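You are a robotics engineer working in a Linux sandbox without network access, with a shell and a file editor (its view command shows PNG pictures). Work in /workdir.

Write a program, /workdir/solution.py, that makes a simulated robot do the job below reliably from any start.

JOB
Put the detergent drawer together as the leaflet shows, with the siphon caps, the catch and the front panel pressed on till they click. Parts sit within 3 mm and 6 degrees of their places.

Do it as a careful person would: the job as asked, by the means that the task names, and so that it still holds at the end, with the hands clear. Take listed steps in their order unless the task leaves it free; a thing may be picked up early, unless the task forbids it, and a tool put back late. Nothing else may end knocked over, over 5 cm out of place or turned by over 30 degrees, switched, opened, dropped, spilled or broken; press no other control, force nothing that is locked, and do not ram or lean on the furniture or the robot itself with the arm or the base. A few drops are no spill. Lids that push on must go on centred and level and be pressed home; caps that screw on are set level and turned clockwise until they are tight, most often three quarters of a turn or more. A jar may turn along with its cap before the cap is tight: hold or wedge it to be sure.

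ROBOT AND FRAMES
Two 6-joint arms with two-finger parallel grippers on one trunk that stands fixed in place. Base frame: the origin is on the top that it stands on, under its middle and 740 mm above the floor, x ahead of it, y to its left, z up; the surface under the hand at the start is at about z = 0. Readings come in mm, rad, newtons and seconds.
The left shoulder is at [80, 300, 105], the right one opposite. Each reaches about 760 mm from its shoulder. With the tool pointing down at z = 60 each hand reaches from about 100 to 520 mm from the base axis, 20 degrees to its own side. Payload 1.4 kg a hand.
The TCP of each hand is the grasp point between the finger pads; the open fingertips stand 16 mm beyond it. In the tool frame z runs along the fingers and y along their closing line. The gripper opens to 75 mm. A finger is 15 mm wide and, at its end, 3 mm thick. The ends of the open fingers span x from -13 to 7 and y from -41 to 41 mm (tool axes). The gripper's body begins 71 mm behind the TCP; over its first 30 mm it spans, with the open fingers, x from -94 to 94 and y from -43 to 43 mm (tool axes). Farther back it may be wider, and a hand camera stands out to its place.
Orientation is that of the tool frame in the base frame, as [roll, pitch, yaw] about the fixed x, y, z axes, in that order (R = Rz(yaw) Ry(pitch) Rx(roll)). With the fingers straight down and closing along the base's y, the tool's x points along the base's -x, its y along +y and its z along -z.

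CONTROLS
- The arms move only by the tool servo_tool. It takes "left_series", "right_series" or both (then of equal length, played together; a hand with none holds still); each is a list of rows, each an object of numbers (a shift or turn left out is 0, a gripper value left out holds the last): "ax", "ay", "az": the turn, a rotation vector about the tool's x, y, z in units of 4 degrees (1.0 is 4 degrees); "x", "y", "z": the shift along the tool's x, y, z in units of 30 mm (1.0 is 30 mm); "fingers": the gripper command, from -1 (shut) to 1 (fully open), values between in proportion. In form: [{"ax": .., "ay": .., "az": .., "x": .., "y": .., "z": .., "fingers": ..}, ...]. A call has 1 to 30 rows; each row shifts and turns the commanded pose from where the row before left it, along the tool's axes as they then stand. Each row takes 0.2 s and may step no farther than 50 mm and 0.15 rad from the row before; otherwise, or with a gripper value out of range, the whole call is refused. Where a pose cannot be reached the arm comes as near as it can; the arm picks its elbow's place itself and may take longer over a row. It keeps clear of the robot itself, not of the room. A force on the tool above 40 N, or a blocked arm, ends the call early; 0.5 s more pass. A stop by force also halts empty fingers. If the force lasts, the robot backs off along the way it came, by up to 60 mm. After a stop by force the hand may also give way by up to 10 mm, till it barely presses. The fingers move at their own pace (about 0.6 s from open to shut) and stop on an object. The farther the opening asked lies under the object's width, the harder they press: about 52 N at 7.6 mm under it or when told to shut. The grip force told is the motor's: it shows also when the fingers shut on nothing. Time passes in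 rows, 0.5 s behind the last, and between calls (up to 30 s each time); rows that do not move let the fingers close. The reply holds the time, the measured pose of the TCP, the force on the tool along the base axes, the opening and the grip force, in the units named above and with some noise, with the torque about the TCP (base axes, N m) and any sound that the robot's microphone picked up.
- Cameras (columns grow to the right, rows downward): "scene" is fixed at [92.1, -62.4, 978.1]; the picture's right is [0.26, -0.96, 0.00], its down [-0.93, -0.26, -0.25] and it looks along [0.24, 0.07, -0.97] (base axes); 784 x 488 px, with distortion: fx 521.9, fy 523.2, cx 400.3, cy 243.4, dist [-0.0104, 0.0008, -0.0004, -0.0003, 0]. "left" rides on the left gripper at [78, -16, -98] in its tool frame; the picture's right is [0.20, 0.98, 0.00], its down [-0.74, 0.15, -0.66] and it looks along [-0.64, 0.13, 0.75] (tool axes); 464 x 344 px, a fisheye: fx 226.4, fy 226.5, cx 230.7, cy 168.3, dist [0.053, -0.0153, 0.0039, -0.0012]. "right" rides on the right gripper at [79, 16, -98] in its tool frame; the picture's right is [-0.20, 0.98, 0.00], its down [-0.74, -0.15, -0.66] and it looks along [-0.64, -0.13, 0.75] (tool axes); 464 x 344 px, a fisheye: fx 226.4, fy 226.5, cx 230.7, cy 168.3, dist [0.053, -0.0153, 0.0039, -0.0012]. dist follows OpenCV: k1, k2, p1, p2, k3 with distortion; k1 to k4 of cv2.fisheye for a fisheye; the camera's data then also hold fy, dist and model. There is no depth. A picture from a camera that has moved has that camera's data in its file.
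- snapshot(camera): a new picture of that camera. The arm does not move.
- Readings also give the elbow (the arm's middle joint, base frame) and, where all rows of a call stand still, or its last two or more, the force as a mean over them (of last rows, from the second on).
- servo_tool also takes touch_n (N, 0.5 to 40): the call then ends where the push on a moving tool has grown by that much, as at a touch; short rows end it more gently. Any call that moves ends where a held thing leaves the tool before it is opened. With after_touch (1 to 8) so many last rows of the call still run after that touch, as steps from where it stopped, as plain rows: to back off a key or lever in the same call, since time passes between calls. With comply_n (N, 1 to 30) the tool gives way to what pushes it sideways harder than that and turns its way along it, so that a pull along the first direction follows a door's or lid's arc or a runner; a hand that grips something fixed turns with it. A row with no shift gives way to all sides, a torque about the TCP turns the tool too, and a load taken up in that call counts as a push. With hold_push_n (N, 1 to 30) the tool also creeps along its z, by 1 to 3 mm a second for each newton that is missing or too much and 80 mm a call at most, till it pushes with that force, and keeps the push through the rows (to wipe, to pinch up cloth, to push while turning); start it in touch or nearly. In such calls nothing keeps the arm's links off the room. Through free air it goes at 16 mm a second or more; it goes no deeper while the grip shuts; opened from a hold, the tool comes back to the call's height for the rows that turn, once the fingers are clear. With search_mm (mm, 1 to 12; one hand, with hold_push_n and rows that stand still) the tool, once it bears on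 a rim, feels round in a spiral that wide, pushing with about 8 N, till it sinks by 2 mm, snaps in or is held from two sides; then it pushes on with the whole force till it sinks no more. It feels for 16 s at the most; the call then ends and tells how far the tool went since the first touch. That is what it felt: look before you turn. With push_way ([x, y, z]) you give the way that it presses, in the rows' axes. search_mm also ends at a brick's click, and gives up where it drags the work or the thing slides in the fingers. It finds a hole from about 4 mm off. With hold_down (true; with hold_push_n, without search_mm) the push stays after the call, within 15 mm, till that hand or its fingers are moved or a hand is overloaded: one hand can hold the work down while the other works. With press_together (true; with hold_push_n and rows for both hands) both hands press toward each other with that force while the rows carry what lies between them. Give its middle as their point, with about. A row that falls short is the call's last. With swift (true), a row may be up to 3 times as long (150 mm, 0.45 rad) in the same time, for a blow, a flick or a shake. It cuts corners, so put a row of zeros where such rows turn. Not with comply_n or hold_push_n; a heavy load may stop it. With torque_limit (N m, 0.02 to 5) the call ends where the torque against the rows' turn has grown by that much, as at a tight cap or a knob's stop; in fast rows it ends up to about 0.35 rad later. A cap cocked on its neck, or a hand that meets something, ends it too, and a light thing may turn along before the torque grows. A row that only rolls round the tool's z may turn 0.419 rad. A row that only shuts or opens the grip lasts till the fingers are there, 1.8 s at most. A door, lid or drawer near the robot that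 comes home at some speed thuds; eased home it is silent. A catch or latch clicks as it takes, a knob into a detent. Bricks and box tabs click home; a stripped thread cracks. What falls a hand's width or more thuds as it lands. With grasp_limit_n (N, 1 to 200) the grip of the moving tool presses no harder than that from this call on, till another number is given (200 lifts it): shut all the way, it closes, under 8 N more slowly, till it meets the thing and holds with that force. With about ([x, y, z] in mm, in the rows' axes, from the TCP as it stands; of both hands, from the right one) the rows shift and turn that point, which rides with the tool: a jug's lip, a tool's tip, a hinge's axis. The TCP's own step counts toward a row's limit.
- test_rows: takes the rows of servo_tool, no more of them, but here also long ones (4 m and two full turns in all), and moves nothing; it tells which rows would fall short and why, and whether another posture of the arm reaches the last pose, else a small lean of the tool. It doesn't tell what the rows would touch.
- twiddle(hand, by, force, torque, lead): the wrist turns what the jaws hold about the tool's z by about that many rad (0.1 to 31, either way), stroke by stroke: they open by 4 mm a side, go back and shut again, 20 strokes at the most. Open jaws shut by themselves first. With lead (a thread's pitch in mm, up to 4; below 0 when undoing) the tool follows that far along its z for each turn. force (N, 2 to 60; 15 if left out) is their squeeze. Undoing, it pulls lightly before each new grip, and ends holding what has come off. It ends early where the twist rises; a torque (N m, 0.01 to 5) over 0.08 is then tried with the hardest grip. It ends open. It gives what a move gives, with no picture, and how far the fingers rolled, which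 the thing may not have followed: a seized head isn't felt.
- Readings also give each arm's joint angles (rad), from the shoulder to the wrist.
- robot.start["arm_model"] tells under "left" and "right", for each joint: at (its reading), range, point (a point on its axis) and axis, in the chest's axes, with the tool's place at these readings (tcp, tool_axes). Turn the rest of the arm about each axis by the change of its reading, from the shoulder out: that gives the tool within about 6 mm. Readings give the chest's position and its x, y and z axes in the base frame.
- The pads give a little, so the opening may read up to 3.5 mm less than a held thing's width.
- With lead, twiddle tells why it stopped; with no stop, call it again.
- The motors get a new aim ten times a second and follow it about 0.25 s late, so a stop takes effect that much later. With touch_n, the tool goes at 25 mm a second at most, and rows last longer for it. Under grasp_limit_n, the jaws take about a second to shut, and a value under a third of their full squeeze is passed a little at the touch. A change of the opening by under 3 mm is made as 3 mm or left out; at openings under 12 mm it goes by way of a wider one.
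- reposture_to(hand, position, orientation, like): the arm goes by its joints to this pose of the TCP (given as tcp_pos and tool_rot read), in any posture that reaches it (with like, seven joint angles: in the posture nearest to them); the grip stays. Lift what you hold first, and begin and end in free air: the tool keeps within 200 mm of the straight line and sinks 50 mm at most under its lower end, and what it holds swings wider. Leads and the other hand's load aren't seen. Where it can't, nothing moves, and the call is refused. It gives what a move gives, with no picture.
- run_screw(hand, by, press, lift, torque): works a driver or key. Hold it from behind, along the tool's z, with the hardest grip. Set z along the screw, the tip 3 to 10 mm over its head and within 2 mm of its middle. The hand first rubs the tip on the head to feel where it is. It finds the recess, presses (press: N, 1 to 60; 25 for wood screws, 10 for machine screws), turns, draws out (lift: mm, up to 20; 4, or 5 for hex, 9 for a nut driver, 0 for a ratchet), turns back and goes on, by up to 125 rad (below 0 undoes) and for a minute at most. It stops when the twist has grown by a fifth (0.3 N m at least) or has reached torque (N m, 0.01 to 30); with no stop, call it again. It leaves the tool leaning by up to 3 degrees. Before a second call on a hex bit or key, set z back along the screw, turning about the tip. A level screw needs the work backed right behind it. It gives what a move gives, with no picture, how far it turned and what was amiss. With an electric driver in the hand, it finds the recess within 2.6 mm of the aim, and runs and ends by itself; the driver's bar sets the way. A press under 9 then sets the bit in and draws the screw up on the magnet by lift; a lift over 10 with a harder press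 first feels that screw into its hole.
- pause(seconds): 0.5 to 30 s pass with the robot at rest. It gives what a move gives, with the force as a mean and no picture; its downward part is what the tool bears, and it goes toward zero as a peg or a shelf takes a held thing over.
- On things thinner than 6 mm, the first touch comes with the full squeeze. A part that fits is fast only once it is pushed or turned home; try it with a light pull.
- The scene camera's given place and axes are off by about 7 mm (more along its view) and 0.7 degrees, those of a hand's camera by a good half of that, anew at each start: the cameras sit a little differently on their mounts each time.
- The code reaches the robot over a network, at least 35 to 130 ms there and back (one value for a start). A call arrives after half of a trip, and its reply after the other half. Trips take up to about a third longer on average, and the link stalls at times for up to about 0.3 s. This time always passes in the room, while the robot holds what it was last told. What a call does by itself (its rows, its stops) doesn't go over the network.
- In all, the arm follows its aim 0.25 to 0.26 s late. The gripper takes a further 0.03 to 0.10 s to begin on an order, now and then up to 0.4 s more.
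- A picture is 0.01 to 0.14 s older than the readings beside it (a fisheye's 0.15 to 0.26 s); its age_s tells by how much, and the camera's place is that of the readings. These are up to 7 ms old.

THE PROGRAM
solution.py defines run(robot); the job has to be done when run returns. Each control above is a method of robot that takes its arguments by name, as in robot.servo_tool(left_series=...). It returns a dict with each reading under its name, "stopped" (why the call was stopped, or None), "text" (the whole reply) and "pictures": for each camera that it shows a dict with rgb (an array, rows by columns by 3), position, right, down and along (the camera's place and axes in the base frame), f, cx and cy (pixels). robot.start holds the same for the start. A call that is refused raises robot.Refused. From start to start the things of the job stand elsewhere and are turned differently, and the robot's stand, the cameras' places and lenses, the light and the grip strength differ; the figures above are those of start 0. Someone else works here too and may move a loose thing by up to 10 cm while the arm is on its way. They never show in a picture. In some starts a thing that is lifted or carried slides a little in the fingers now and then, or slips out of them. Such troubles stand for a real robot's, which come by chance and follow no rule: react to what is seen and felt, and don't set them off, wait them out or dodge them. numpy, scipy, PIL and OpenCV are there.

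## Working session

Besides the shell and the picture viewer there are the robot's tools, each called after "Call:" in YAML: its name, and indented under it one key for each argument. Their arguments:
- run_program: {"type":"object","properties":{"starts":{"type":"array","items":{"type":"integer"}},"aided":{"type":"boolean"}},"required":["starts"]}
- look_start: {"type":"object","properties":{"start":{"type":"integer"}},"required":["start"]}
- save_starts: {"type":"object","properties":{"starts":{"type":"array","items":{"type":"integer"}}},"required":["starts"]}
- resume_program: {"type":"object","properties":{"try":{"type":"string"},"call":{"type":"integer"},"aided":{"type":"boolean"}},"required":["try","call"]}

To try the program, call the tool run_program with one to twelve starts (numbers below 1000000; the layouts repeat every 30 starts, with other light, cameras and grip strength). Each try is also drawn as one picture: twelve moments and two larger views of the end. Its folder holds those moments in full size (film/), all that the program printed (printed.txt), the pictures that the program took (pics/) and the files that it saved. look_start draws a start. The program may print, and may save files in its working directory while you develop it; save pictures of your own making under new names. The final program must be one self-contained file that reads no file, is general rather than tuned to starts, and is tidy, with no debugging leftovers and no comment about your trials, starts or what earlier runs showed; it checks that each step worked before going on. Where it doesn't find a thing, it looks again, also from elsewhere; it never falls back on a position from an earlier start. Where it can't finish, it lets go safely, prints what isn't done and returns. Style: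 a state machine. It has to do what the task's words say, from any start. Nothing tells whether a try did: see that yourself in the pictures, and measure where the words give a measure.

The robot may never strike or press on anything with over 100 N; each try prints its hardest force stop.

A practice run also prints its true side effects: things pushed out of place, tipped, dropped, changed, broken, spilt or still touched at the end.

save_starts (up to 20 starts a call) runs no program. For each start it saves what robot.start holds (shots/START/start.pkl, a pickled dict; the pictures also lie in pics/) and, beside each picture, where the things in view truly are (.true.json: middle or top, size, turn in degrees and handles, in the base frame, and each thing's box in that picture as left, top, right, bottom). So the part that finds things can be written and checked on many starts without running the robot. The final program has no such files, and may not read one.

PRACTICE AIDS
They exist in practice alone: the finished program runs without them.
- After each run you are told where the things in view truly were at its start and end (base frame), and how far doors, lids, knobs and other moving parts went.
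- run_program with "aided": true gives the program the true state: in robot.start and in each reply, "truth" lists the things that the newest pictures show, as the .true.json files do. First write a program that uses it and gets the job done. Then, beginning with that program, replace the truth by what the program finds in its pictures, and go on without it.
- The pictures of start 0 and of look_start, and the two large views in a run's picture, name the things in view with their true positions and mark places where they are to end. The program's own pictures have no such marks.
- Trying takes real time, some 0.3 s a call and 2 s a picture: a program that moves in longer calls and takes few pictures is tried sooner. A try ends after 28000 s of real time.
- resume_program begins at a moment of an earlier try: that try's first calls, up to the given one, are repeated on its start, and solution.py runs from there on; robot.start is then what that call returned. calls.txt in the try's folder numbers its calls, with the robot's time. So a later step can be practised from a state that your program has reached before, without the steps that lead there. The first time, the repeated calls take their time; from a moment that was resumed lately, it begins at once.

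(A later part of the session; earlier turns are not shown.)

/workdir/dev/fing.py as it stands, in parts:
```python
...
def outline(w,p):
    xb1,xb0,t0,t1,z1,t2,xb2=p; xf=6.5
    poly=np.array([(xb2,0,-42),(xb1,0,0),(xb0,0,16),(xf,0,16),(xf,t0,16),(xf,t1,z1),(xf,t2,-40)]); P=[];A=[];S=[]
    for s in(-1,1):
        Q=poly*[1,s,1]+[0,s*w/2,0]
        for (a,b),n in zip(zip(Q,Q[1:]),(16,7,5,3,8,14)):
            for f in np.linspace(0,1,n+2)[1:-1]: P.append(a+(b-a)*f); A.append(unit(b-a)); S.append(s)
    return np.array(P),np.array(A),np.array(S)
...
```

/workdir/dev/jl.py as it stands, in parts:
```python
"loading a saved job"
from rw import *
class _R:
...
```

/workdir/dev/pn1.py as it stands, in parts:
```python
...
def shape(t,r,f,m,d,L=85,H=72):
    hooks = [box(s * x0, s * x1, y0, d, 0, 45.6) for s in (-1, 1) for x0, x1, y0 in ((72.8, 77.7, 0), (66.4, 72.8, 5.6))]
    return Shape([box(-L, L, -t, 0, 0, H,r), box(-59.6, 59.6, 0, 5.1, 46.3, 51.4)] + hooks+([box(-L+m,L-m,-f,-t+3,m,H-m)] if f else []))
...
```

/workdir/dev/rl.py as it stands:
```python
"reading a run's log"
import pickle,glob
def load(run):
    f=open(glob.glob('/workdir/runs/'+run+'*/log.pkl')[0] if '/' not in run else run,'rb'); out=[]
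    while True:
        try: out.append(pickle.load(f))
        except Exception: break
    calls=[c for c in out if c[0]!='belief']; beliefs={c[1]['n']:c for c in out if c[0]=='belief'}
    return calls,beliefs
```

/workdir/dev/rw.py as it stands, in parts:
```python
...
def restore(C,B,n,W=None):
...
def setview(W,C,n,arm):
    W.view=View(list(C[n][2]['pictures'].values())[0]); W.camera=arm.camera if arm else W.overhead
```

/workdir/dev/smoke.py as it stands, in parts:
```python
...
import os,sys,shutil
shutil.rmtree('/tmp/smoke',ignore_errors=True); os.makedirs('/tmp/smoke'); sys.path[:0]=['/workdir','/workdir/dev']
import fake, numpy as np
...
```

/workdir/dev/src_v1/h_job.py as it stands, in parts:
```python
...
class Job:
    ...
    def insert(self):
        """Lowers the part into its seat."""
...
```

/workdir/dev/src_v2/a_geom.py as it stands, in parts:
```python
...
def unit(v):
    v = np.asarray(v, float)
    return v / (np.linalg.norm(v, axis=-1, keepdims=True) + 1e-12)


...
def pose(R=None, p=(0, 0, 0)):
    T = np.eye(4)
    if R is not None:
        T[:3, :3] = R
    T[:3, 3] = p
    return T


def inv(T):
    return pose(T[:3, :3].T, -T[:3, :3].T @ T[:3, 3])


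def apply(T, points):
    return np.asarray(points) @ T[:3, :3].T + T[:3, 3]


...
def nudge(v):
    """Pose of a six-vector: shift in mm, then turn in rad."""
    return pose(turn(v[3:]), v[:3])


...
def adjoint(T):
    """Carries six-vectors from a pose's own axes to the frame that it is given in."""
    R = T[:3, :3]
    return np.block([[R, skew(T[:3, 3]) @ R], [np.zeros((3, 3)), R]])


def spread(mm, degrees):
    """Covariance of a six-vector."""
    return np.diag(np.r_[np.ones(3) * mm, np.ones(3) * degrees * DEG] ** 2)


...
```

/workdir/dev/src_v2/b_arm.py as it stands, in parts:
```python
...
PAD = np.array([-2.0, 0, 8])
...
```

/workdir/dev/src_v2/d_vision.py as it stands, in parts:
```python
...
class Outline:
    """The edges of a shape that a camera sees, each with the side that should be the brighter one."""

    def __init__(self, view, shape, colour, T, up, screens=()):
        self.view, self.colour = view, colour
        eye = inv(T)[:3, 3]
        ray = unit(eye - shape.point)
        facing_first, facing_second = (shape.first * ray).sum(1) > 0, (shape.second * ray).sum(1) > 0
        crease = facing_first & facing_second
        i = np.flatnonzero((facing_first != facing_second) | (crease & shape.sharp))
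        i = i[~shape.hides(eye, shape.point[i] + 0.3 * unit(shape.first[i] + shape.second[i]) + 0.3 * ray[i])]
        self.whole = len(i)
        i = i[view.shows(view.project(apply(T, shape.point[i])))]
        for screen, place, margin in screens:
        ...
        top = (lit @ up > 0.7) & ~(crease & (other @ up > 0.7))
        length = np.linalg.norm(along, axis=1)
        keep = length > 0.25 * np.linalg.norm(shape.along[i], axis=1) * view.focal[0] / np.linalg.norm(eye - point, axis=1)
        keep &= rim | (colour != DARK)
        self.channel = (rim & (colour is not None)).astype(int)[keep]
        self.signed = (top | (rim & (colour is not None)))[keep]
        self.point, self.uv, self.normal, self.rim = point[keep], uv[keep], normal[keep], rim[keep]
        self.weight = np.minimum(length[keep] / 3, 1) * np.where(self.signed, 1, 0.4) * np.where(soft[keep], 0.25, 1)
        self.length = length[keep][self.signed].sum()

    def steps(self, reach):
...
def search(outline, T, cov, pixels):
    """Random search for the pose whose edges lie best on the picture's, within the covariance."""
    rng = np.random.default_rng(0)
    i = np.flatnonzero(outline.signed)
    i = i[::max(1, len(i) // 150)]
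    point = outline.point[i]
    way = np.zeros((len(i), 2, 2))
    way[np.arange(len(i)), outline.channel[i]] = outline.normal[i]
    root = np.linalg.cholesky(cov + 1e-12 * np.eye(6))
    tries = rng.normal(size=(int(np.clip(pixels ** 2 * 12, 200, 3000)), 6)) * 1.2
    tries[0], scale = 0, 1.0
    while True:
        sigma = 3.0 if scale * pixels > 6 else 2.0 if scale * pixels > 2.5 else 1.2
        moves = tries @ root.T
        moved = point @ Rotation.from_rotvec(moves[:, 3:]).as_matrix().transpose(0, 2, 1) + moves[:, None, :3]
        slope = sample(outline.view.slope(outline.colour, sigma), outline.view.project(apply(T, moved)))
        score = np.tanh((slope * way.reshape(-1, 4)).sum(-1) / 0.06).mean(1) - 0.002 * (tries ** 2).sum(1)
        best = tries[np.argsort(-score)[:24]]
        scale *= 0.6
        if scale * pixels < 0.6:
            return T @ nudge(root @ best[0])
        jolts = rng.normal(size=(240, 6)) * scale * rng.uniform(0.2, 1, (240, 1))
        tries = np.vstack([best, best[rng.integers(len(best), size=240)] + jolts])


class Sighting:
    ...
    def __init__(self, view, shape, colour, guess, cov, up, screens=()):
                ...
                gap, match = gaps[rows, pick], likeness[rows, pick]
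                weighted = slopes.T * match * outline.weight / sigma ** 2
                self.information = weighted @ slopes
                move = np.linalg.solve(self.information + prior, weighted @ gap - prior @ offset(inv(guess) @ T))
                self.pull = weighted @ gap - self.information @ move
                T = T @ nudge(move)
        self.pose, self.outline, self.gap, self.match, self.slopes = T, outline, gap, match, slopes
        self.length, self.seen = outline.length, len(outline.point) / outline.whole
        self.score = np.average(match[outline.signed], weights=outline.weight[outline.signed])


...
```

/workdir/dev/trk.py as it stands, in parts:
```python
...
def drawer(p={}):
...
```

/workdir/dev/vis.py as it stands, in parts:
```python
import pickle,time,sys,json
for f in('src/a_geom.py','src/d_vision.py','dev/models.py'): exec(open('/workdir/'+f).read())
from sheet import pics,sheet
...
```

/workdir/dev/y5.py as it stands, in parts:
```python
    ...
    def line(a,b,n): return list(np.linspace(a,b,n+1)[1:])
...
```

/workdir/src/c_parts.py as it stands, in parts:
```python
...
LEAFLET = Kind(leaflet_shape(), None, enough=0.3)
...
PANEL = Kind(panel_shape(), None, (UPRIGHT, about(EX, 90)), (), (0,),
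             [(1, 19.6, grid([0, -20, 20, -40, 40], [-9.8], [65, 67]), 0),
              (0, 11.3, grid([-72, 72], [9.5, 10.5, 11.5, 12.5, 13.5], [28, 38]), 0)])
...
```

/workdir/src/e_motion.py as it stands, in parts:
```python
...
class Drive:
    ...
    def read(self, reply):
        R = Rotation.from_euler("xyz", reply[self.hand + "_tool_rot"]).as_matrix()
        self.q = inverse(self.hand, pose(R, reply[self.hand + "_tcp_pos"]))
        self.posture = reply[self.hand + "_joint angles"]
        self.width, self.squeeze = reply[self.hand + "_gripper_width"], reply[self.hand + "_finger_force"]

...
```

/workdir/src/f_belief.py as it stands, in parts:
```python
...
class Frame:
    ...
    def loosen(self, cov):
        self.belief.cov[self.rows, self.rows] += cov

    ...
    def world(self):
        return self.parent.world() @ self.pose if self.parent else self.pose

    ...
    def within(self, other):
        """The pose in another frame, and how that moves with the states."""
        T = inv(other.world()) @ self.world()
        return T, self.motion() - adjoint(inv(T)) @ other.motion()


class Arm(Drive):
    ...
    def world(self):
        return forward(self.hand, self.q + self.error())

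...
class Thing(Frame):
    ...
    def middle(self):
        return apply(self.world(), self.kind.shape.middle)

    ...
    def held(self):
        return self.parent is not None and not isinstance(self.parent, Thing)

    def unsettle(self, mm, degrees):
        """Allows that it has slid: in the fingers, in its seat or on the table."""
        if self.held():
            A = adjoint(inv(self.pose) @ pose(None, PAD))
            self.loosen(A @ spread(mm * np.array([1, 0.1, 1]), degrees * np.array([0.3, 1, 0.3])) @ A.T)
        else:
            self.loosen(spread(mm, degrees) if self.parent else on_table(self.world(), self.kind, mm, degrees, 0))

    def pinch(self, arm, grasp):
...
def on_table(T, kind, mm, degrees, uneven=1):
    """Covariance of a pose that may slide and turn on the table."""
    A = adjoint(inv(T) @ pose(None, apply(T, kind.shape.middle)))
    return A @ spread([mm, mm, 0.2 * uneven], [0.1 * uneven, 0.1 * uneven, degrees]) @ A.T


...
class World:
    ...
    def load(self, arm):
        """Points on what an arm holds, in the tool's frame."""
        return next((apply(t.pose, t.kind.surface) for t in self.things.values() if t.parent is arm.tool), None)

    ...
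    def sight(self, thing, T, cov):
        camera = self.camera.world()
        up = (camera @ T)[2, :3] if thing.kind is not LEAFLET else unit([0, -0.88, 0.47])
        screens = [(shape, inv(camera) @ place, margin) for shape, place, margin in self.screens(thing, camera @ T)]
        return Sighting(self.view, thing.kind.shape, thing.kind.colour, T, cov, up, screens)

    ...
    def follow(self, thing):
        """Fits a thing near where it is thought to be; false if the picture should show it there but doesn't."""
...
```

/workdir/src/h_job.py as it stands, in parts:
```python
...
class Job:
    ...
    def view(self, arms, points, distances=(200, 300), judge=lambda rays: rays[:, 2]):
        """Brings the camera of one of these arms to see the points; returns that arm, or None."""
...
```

View /workdir/view/a.png

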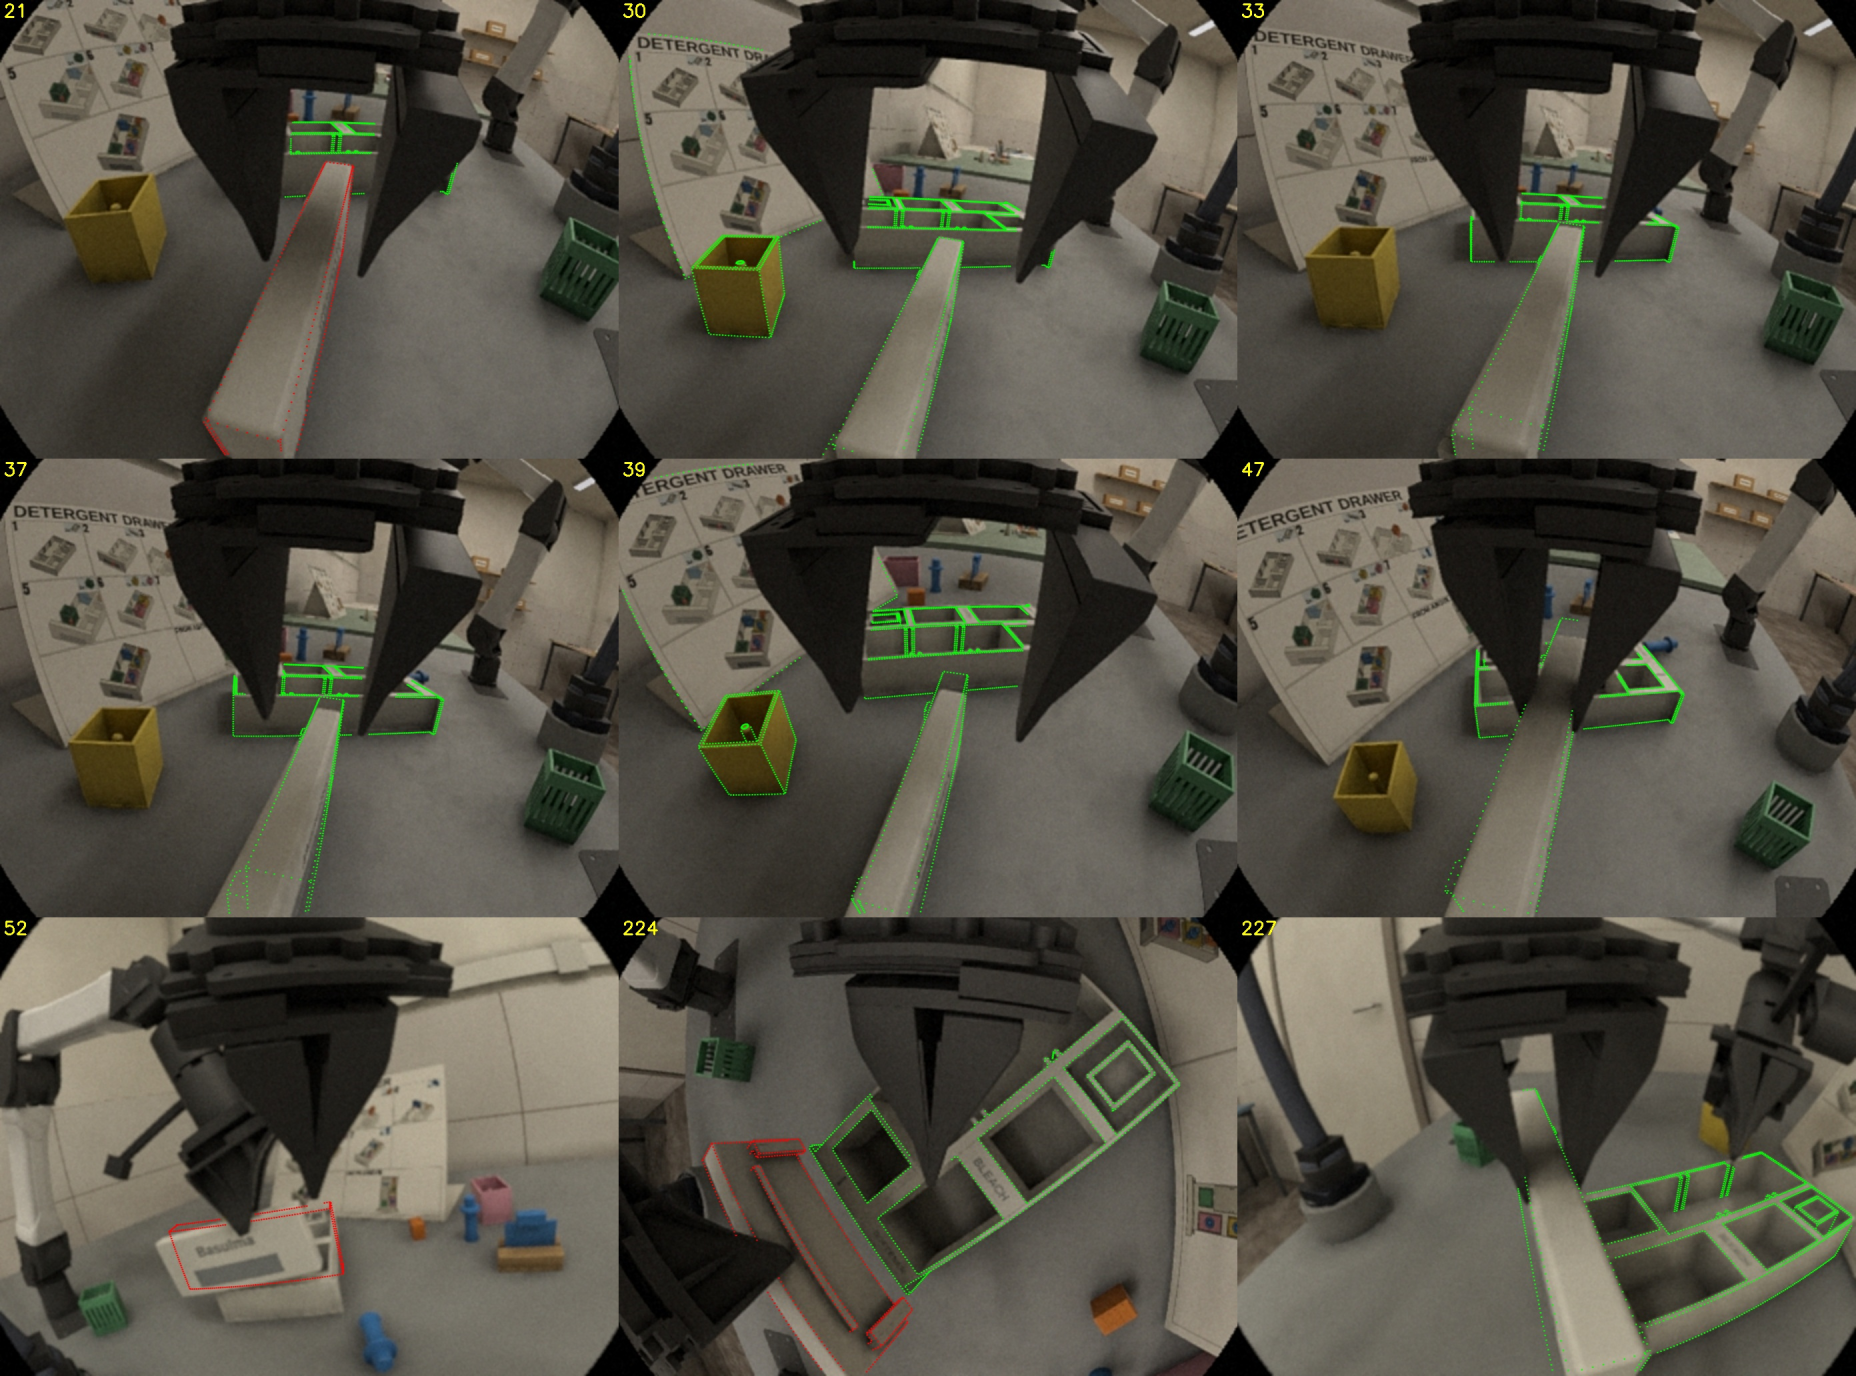

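```bash
cd /workdir; cat > dev/edges.py <<'E'
"edges.py thing run:n ...: per-edge matches of a narrow sighting, enlarged"
import sys; sys.path.insert(0,'/workdir/dev')
from rw import *
ims=[]; cache={}
for a in sys.argv[2:]:
    run,n=a.split(':'); n=int(n); run=glob.glob('/workdir/runs/*_start'+run)[-1].split('/')[-1] if 'start' not in run else run
    if run not in cache: cache={run:load(run)}
    C,B=cache[run]
    W,arm,only=restore(C,B,n); setview(W,C,n,arm); W.looks+=1; W.follow(W.drawer)
    t=W.things[sys.argv[1]]; own=t.held() and t.parent is W.camera.parent
    T,sl=(W.guise if own else t).within(W.camera); s=W.sight(t,T,sl@W.belief.cov@sl.T*1.5+spread(.2,.2))
    o=s.outline; lo=np.maximum(o.uv.min(0)-15,0).astype(int); hi=(o.uv.max(0)+15).astype(int)
    im=W.view.rgb[lo[1]:hi[1],lo[0]:hi[0],::-1]; z=min(620/im.shape[1],560/im.shape[0])
    im=np.clip(im*(150/W.view.level),0,255).astype(np.uint8)
    im=cv2.resize(im,None,fx=z,fy=z,interpolation=cv2.INTER_CUBIC)
    for u,m,sg in zip(o.uv,s.match,o.signed):
        c=(0,int(255*m),int(255*(1-m))) if sg else (255,int(255*m),0)
        cv2.circle(im,tuple(int(x) for x in ((u-lo+.5)*z-.5)*16),22 if sg else 14,c,-1,cv2.LINE_AA,4)
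    im=im[::-1,::-1].copy() if W.view.fisheye else im
    im=np.pad(im,((0,570-im.shape[0]),(0,630-im.shape[1]),(0,0)))
    cv2.putText(im,'%s %.2f'%(a,s.score),(5,22),0,.7,(0,255,255),2); ims.append(im)
while len(ims)%3: ims.append(ims[0]*0)
cv2.imwrite('/workdir/view/a.png',np.vstack([np.hstack(ims[i:i+3]) for i in range(0,len(ims),3)]))
E
sed -i 's/^from rw import \*/from rw import *\nimport glob/' dev/edges.py
python3 dev/edges.py panel 143:224 143:21 137:33 137:36 132:74 139:39
```

```text
(no output)
```

View /workdir/view/a.png

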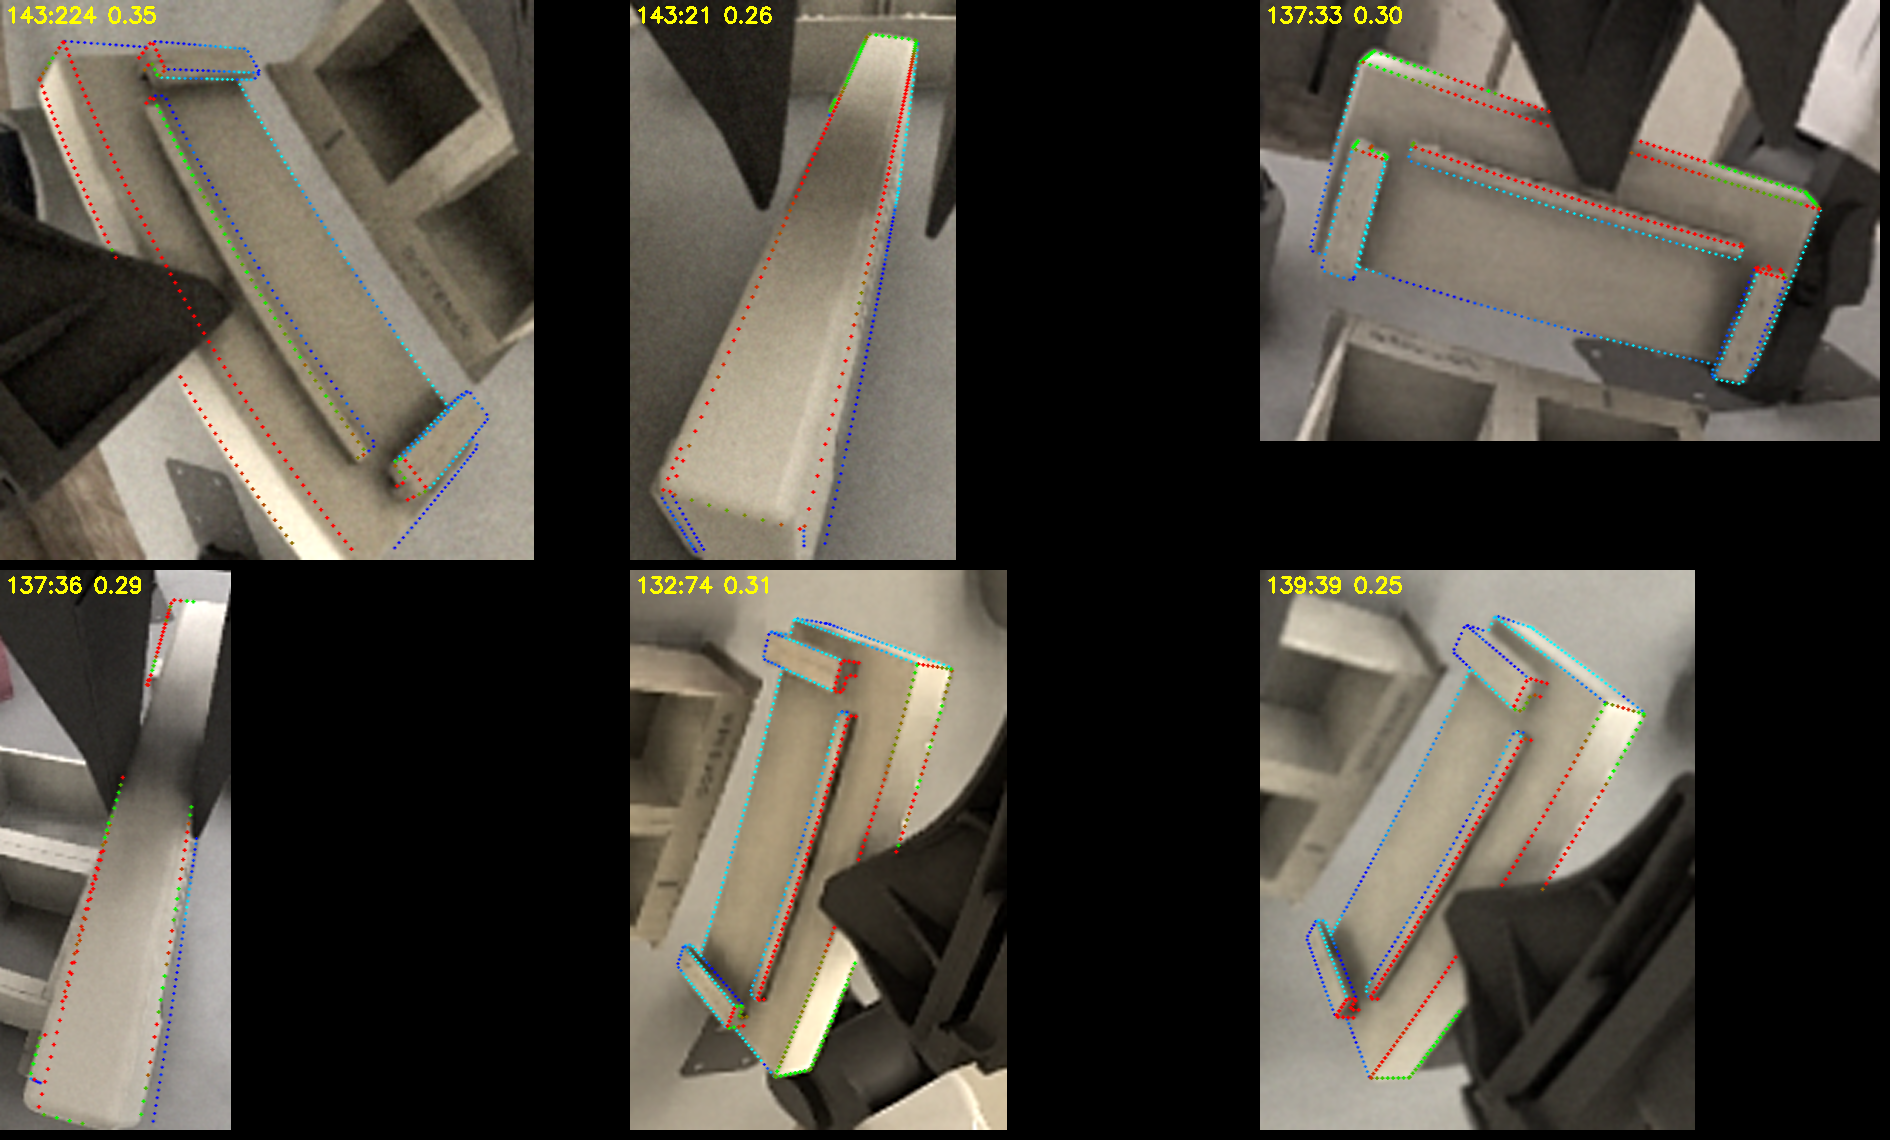

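```bash
cd /workdir; cp -r src dev/src_v3; cat dev/lib.py | head -30; python3 - <<'E'
import re
p='src/d_vision.py'; s=open(p).read()
s=s.replace('''    """The edges of a shape that a camera sees, each with the side that should be the brighter one."""
''','''    """The edges of a shape that a camera sees, each with the side that should be the brighter one.

    Light comes from the way that is up; where that is zero, in the shade, either side may be the brighter one.
    """
''')
s=s.replace('''        self.length = length[keep][self.signed].sum()
''','''        self.telling = self.signed | (not up.any())
        self.length = length[keep][self.telling].sum()
''')
s=s.replace('''    i = np.flatnonzero(outline.signed)
''','''    i = np.flatnonzero(outline.telling)
''')
s=s.replace('''        score = np.tanh((slope * way.reshape(-1, 4)).sum(-1) / 0.06).mean(1) - 0.002 * (tries ** 2).sum(1)
''','''        steps = np.tanh((slope * way.reshape(-1, 4)).sum(-1) / 0.06)
        score = np.where(outline.signed[i], steps, np.abs(steps)).mean(1) - 0.002 * (tries ** 2).sum(1)
''')
s=s.replace("np.average(match[outline.signed], weights=outline.weight[outline.signed])","np.average(match[outline.telling], weights=outline.weight[outline.telling])")
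open(p,'w').write(s)
p='src/f_belief.py'; s=open(p).read()
s=s.replace('''        up = (camera @ T)[2, :3] if thing.kind is not LEAFLET else unit([0, -0.88, 0.47])
''','''        up = unit([0, -0.88, 0.47]) if thing.kind is LEAFLET else (camera @ T)[2, :3] * (thing.kind is not PANEL or not thing.held())
''')
s=s.replace('''    def unsettle(self, mm, degrees):
        """Allows that it has slid: in the fingers, in its seat or on the table."""
        if self.held():
            A = adjoint(inv(self.pose) @ pose(None, PAD))
            self.loosen(A @ spread(mm * np.array([1, 0.1, 1]), degrees * np.array([0.3, 1, 0.3])) @ A.T)
        else:
            self.loosen(spread(mm, degrees) if self.parent else on_table(self.world(), self.kind, mm, degrees, 0))
''','''    def slide(self, mm, degrees):
        """Covariance of a slide: in the fingers, in its seat or on the table."""
        if self.held():
            A = adjoint(inv(self.pose) @ pose(None, PAD))
            return A @ spread(mm * np.array([1, 0.1, 1]), degrees * np.array([0.3, 1, 0.3])) @ A.T
        return spread(mm, degrees) if self.parent else on_table(self.world(), self.kind, mm, degrees, 0)

    def unsettle(self, mm, degrees):
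        self.loosen(self.slide(mm, degrees))
''')
open(p,'w').write(s)
E
cat > dev/heldviews.py <<'E'
"collects the looks at held parts into one pickle, small"
import sys,glob,re,pickle; sys.path.insert(0,'/workdir/dev')
from rl import load
out=[]
for d in sorted(sum([glob.glob('/workdir/runs/'+a) for a in sys.argv[2:]],[])):
    run=d.split('/')[-1]; C,B=load(run); state={}; st=None
    for l in open(d+'/trace.txt'):
        m=re.match(r'\[(\d+) \d+s\] (\w+) (.*?) ?cpu',l)
        if m: st=m.group(2)
        m=re.match(r'\[(\d+) \d+s\]\s+look',l)
        if m: state[int(m.group(1))]=st
    ns=[n for n in B if n in state and n<len(C) and any(p in('left','right') and (sys.argv[1]=='all' or k==sys.argv[1]) for k,(v,p) in B[n][2]['things'].items())]
    pickle.dump((run,{0:C[0],**{n:C[n] for n in ns}},{n:B[n] for n in ns},state),open('/tmp/hv_%s_%s.pkl'%(sys.argv[1],run[-3:]),'wb'))
    print(run,len(ns),end='; ')
E
python3 dev/heldviews.py panel '017_*' '018_*'; python3 - <<'E'
import pickle
r,C,B,st=pickle.load(open('/tmp/hv_panel_132.pkl','rb')); n=sorted(B)[-2]; print([t for t in C[n][2]['truth'] if 'drawer' in t['name']])
E
```

```text
import pickle,time,sys,json,glob,os
for f in sorted(glob.glob('/workdir/src/*.py')): exec(compile(open(f).read(),f,'exec'))
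np.set_printoptions(linewidth=200,suppress=True,precision=2)
from sheet import sheet
def overlay(W,z=2):
    v=W.view; im=cv2.resize(v.rgb[:,:,::-1],None,fx=z,fy=z,interpolation=cv2.INTER_CUBIC)
    for t in W.known():
        T=t.within(W.camera)[0]
        try: o=Outline(v,t.kind.shape,t.kind.colour,T,t.world()[2,:3],[(a,inv(W.camera.world())@b,c) for a,b,c in W.screens(t,t.world())])
        except Exception as e: continue
        for u in o.uv: cv2.circle(im,tuple(int(a) for a in((u+.5)*z-.5)*16),10,(0,255,0) if W.seen(t) else (0,0,255),-1,cv2.LINE_AA,4)
    return im[::-1,::-1].copy() if v.fisheye else im
NAMES={'drawer':'detergent drawer','leaflet':'detergent drawer leaflet','panel':'drawer front panel','basket':'tablet basket','catch':'release catch','gate':'liquid gate','first cap':'siphon cap','second cap':'siphon cap'}
def versus(W,truth):
    out=[]
    for n,t in W.things.items():
        c=[x for x in truth if x['name']==NAMES.get(n,n)]
        if not t.known: out.append(n+':?'); continue
        if not c: continue
        m=t.middle(); x=min(c,key=lambda x:np.linalg.norm(m-x['centre'])); tilt=np.degrees(np.arccos(np.clip(t.world()[2,2],-1,1)))
        out.append(f"{n}:{np.linalg.norm((m-x['centre'])[:2]):.0f}"+('' if abs(tilt-x['tilt'])<10 else ' TILT')+f"({t.score:.2f}{'*' if W.seen(t) else ''})")
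    return ' '.join(out)
017_start120 18; 017_start121 25; 017_start122 20; 017_start123 6; 017_start124 27; 017_start125 33; 017_start126 114; 017_start127 36; 017_start128 11; 017_start129 12; 017_start130 17; 017_start131 17; 018_start132 15; 018_start133 18; 018_start134 7; 018_start135 11; 018_start136 76; 018_start137 17; 018_start138 16; 018_start139 9; 018_start140 13; 018_start141 13; 018_start142 16; 018_start143 108; [{'name': 'detergent drawer', 'centre': [322.0, 170.0, 23.0], 'size': [144.0, 240.0, 46.0], 'yaw': -88.0, 'tilt': 0, 'foot_top_z': [0.0, 46.0]}, {'name': 'drawer front panel', 'centre': [196.0, 165.0, 58.0], 'size': [170.0, 29.0, 72.0], 'yaw': -88.0, 'tilt': 2, 'foot_top_z': [22.0, 95.0]}, {'name': 'detergent drawer leaflet', 'centre': [689.0, 178.0, 133.0], 'size': [420.0, 193.0, 265.0], 'yaw': -86.0, 'tilt': 0, 'foot_top_z': [0.0, 265.0]}]
```

```bash
cd /workdir; cat > /tmp/r2.py <<'E'
import sys; sys.path.insert(0,'/workdir/dev')
from rw import *
rng=np.random.default_rng(0)
def err(W,t,truth,T):
    d=next(x for x in truth if x['name']=='detergent drawer'); p=next((x for x in truth if 'panel' in x['name']),None)
    if p is None: return np.zeros(3)*np.nan,0
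    D=W.drawer.world(); w=W.camera.world()@T
    e=D[:3,:3].T@((apply(w,t.kind.shape.middle)-W.drawer.middle())-(np.array(p['centre'])-d['centre']))
    return e,np.degrees(np.arccos(w[2,2]))-p['tilt']
for f in sorted(glob.glob('/tmp/hv_panel_*.pkl')):
    run,C,B,st=pickle.load(open(f,'rb')); cnt=0; W=None
    for n in sorted(B):
        if st[n] not in('watch','hook'): continue
        W,arm,only=restore(C,B,n,W); t=W.things['panel']
        if arm is None or t.parent is arm.tool: continue
        cnt+=1
        if cnt>2: break
        setview(W,C,n,arm); W.looks+=1; W.follow(W.drawer); truth=C[n][2]['truth']
        T,sl=t.within(W.camera); cov=sl@W.belief.cov@sl.T
        s=W.sight(t,T,cov*1.5+spread(.2,.2)); line='%s %d before %s narrow %.2f/%.0f%% %s'%(run[-3:],n,err(W,t,truth,T)[0].round(),s.score,100*s.seen,err(W,t,truth,s.pose)[0].round())
        for k in range(3):
            S=t.slide(8,5); P=T@nudge(rng.multivariate_normal(np.zeros(6),S)*(k>0))
            a=W.sight(t,P,cov*1.5+spread(.2,.2)); s=W.sight(t,P,cov+S); e,tl=err(W,t,truth,s.pose)
            line+=' | %s%.2f %s %.0f'%('(%.2f) '%a.score if k else '',s.score,e.round(),tl)
        print(re.sub(r'\s+',' ',line.replace('. ',' ').replace('.]',']').replace('[ ','[')),flush=True)
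E
time python3 /tmp/r2.py
```

```text
121 107 before [1 -1 4] narrow 0.72/82% [0 2 1] | 0.75 [0 2 1] 1 | (0.49) 0.77 [1 3 0] 0 | (0.59) 0.77 [1 3 0] 1
121 111 before [2 -2 2] narrow 0.76/89% [0 -1 1] | 0.77 [0 -1 1] 0 | (0.31) 0.77 [0 -0 1] 0 | (0.35) 0.77 [0 -1 1] 1
122 75 before [1 2 -1] narrow 0.77/87% [-1 2 0] | 0.78 [-2 3 -0] 1 | (0.29) 0.75 [-1 2 1] 0 | (0.23) 0.77 [-2 3 -0] 1
122 79 before [-3 8 -1] narrow 0.42/90% [-3 7 -3] | 0.72 [-4 5 -5] 1 | (0.43) 0.70 [-4 5 -6] 1 | (0.19) 0.48 [-2 7 -4] 1
124 74 before [5 2 1] narrow 0.76/88% [4 1 2] | 0.76 [4 1 2] -0 | (0.38) 0.56 [12 1 2] 2 | (0.21) 0.76 [5 0 3] -1
124 78 before [3 6 1] narrow 0.72/91% [4 3 -1] | 0.80 [3 4 -2] 0 | (0.22) 0.54 [12 4 -3] -1 | (0.26) 0.65 [9 3 -2] 1
125 86 before [4 -0 1] narrow 0.66/83% [2 -0 1] | 0.73 [-0 1 0] -0 | (0.28) 0.73 [-1 1 -0] 0 | (0.38) 0.73 [-0 1 1] -0
125 90 before [3 -0 0] narrow 0.75/83% [3 -0 0] | 0.77 [2 0 -1] 1 | (0.24) 0.77 [2 1 -1] 1 | (0.18) 0.76 [2 0 -0] 1
126 49 before [-0 -6 -5] narrow 0.44/95% [-0 -6 -4] | 0.42 [2 -6 -0] -7 | (0.47) 0.68 [3 -0 1] -1 | (0.20) 0.71 [3 -0 1] -1
126 53 before [1 -8 -7] narrow 0.40/95% [-1 -8 -6] | 0.41 [-1 -9 -0] -4 | (0.19) 0.48 [-0 -7 -2] -3 | (0.21) 0.40 [-2 -11 -0] -5
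127 89 before [-11 -0 2] narrow 0.60/96% [-7 1 0] | 0.61 [-7 1 0] 0 | (0.17) 0.60 [-7 1 0] 0 | (0.42) 0.61 [-7 1 0] 0
127 93 before [-15 -1 2] narrow 0.56/94% [-11 -1 -1] | 0.60 [-9 -0 -0] 1 | (0.13) 0.59 [-9 -0 -1] 1 | (0.13) 0.59 [-9 -1 -1] 1
130 57 before [1 1 1] narrow 0.78/79% [-0 0 1] | 0.76 [-0 1 1] 1 | (0.76) 0.77 [-0 0 1] 0 | (0.58) 0.74 [0 1 1] 2
130 61 before [-1 1 1] narrow 0.90/73% [-1 1 2] | 0.91 [-1 0 2] 0 | (0.18) 0.90 [-0 -0 3] -0 | (0.18) 0.91 [-1 1 2] 0
131 86 before [-2 -0 2] narrow 0.41/81% [-5 -3 -3] | 0.63 [-22 -2 -4] 1 | (0.42) 0.50 [-6 -1 -3] 0 | (0.47) 0.65 [-22 -1 -4] 1
131 90 before [-0 -0 2] narrow 0.87/89% [0 2 -2] | 0.87 [0 2 -2] -1 | (0.29) 0.87 [0 2 -1] -1 | (0.53) 0.87 [0 2 -2] -1
132 70 before [1 1 2] narrow 0.76/95% [1 0 1] | 0.76 [1 0 1] -0 | (0.35) 0.76 [1 -0 0] -0 | (0.20) 0.44 [2 1 5] 3
132 74 before [1 0 2] narrow 0.75/95% [2 1 1] | 0.75 [2 0 1] 0 | (0.24) 0.75 [2 1 1] 0 | (0.39) 0.75 [2 0 1] 0
133 86 before [-1 -5 4] narrow 0.67/95% [-1 -2 1] | 0.68 [-1 -3 0] 1 | (0.51) 0.68 [-1 -3 0] 1 | (0.23) 0.68 [-1 -3 1] 1
133 90 before [-1 -0 1] narrow 0.63/93% [-1 -0 1] | 0.63 [-1 -1 1] -0 | (0.16) 0.63 [-1 -0 1] 0 | (0.22) 0.63 [-1 -1 1] -0
134 32 before [1 1 1] narrow 0.75/83% [2 0 5] | 0.76 [2 1 4] 2 | (0.76) 0.77 [2 0 5] 2 | (0.57) 0.77 [2 -0 5] 2
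134 36 before [1 0 -0] narrow 0.74/88% [2 0 4] | 0.76 [2 0 4] 2 | (0.28) 0.77 [2 0 4] 2 | (0.70) 0.76 [2 -0 4] 2
135 52 before [0 1 -0] narrow 0.65/94% [1 1 1] | 0.61 [-6 1 1] 1 | (0.19) 0.61 [-6 0 0] 1 | (0.62) 0.58 [-5 2 1] 0
135 56 before [-0 -0 -0] narrow 0.70/97% [0 -0 1] | 0.70 [0 0 1] 0 | (0.15) 0.69 [1 1 1] 0 | (0.52) 0.69 [1 1 1] 0
136 87 before [ 9 -7 -15] narrow 0.24/100% [ 7 -8 -18] | 0.60 [-1 1 1] -0 | (0.15) 0.40 [4 -6 1] -4 | (0.30) 0.46 [-1 -4 1] -3
136 91 before [ 7 -6 -15] narrow 0.09/100% [ 8 -7 -16] | 0.45 [-1 -4 1] -2 | (0.24) 0.36 [-4 -7 2] -4 | (0.16) 0.37 [-3 -10 2] -4
137 33 before [2 0 1] narrow 0.71/95% [1 0 1] | 0.71 [1 0 1] 1 | (0.44) 0.70 [1 -1 1] 1 | (0.45) 0.70 [1 0 1] 1
137 37 before [1 0 1] narrow 0.73/93% [1 1 1] | 0.73 [1 1 1] -0 | (0.51) 0.72 [1 1 1] -0 | (0.54) 0.72 [1 1 1] -0
138 91 before [2 0 -1] narrow 0.59/84% [1 -1 1] | 0.47 [13 -0 1] 0 | (0.58) 0.47 [13 -0 1] 0 | (0.14) 0.59 [1 -0 1] 0
138 95 before [2 -0 -1] narrow 0.60/81% [2 -1 0] | 0.60 [2 -1 0] 0 | (0.27) 0.61 [1 -2 0] 1 | (0.38) 0.59 [2 0 1] 0
139 35 before [2 -0 1] narrow 0.58/92% [3 -1 1] | 0.57 [3 -1 1] 1 | (0.56) 0.57 [3 -1 1] 1 | (0.57) 0.57 [4 -0 2] 0
139 39 before [2 -0 1] narrow 0.52/93% [2 -0 0] | 0.53 [2 -0 0] 0 | (0.33) 0.52 [2 -0 0] 0 | (0.25) 0.52 [2 -1 -0] 0
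140 68 before [-4 1 3] narrow 0.75/85% [-5 0 6] | 0.77 [-4 0 6] 2 | (0.74) 0.77 [-4 1 6] 2 | (0.78) 0.77 [-4 0 6] 3
140 72 before [-3 0 1] narrow 0.79/88% [-3 0 1] | 0.79 [-3 1 1] 1 | (0.15) 0.79 [-3 1 1] 1 | (0.72) 0.78 [-3 1 1] 1
141 55 before [3 2 0] narrow 0.49/80% [3 -0 -0] | 0.47 [3 -2 -2] -1 | (0.22) 0.46 [3 -2 -2] -1 | (0.26) 0.49 [3 -0 -0] -0
141 59 before [4 2 1] narrow 0.42/74% [3 0 1] | 0.31 [3 0 3] 3 | (0.19) 0.42 [4 -0 -1] 1 | (0.19) 0.43 [4 -1 -1] 2
142 94 before [4 1 -0] narrow 0.53/92% [4 -0 2] | 0.54 [4 -0 2] -0 | (0.39) 0.53 [4 0 3] -1 | (0.17) 0.53 [4 1 3] -1
142 98 before [3 0 -1] narrow 0.51/94% [3 -0 1] | 0.51 [3 -0 1] 0 | (0.39) 0.51 [3 -0 1] 1 | (0.20) 0.51 [3 -0 1] 1
143 52 before [26 1 2] narrow 0.34/97% [21 -5 -0] | 0.65 [6 1 0] -1 | (0.52) 0.80 [2 2 -1] 0 | (0.26) 0.63 [8 -1 1] -1
143 56 before [23 -0 -2] narrow 0.35/92% [5 -3 -1] | 0.73 [5 1 -1] 2 | (0.31) 0.73 [4 2 -1] 1 | (0.45) 0.73 [5 0 -0] 2
real	0m21.111s
user	0m26.745s
sys	0m0.425s
```

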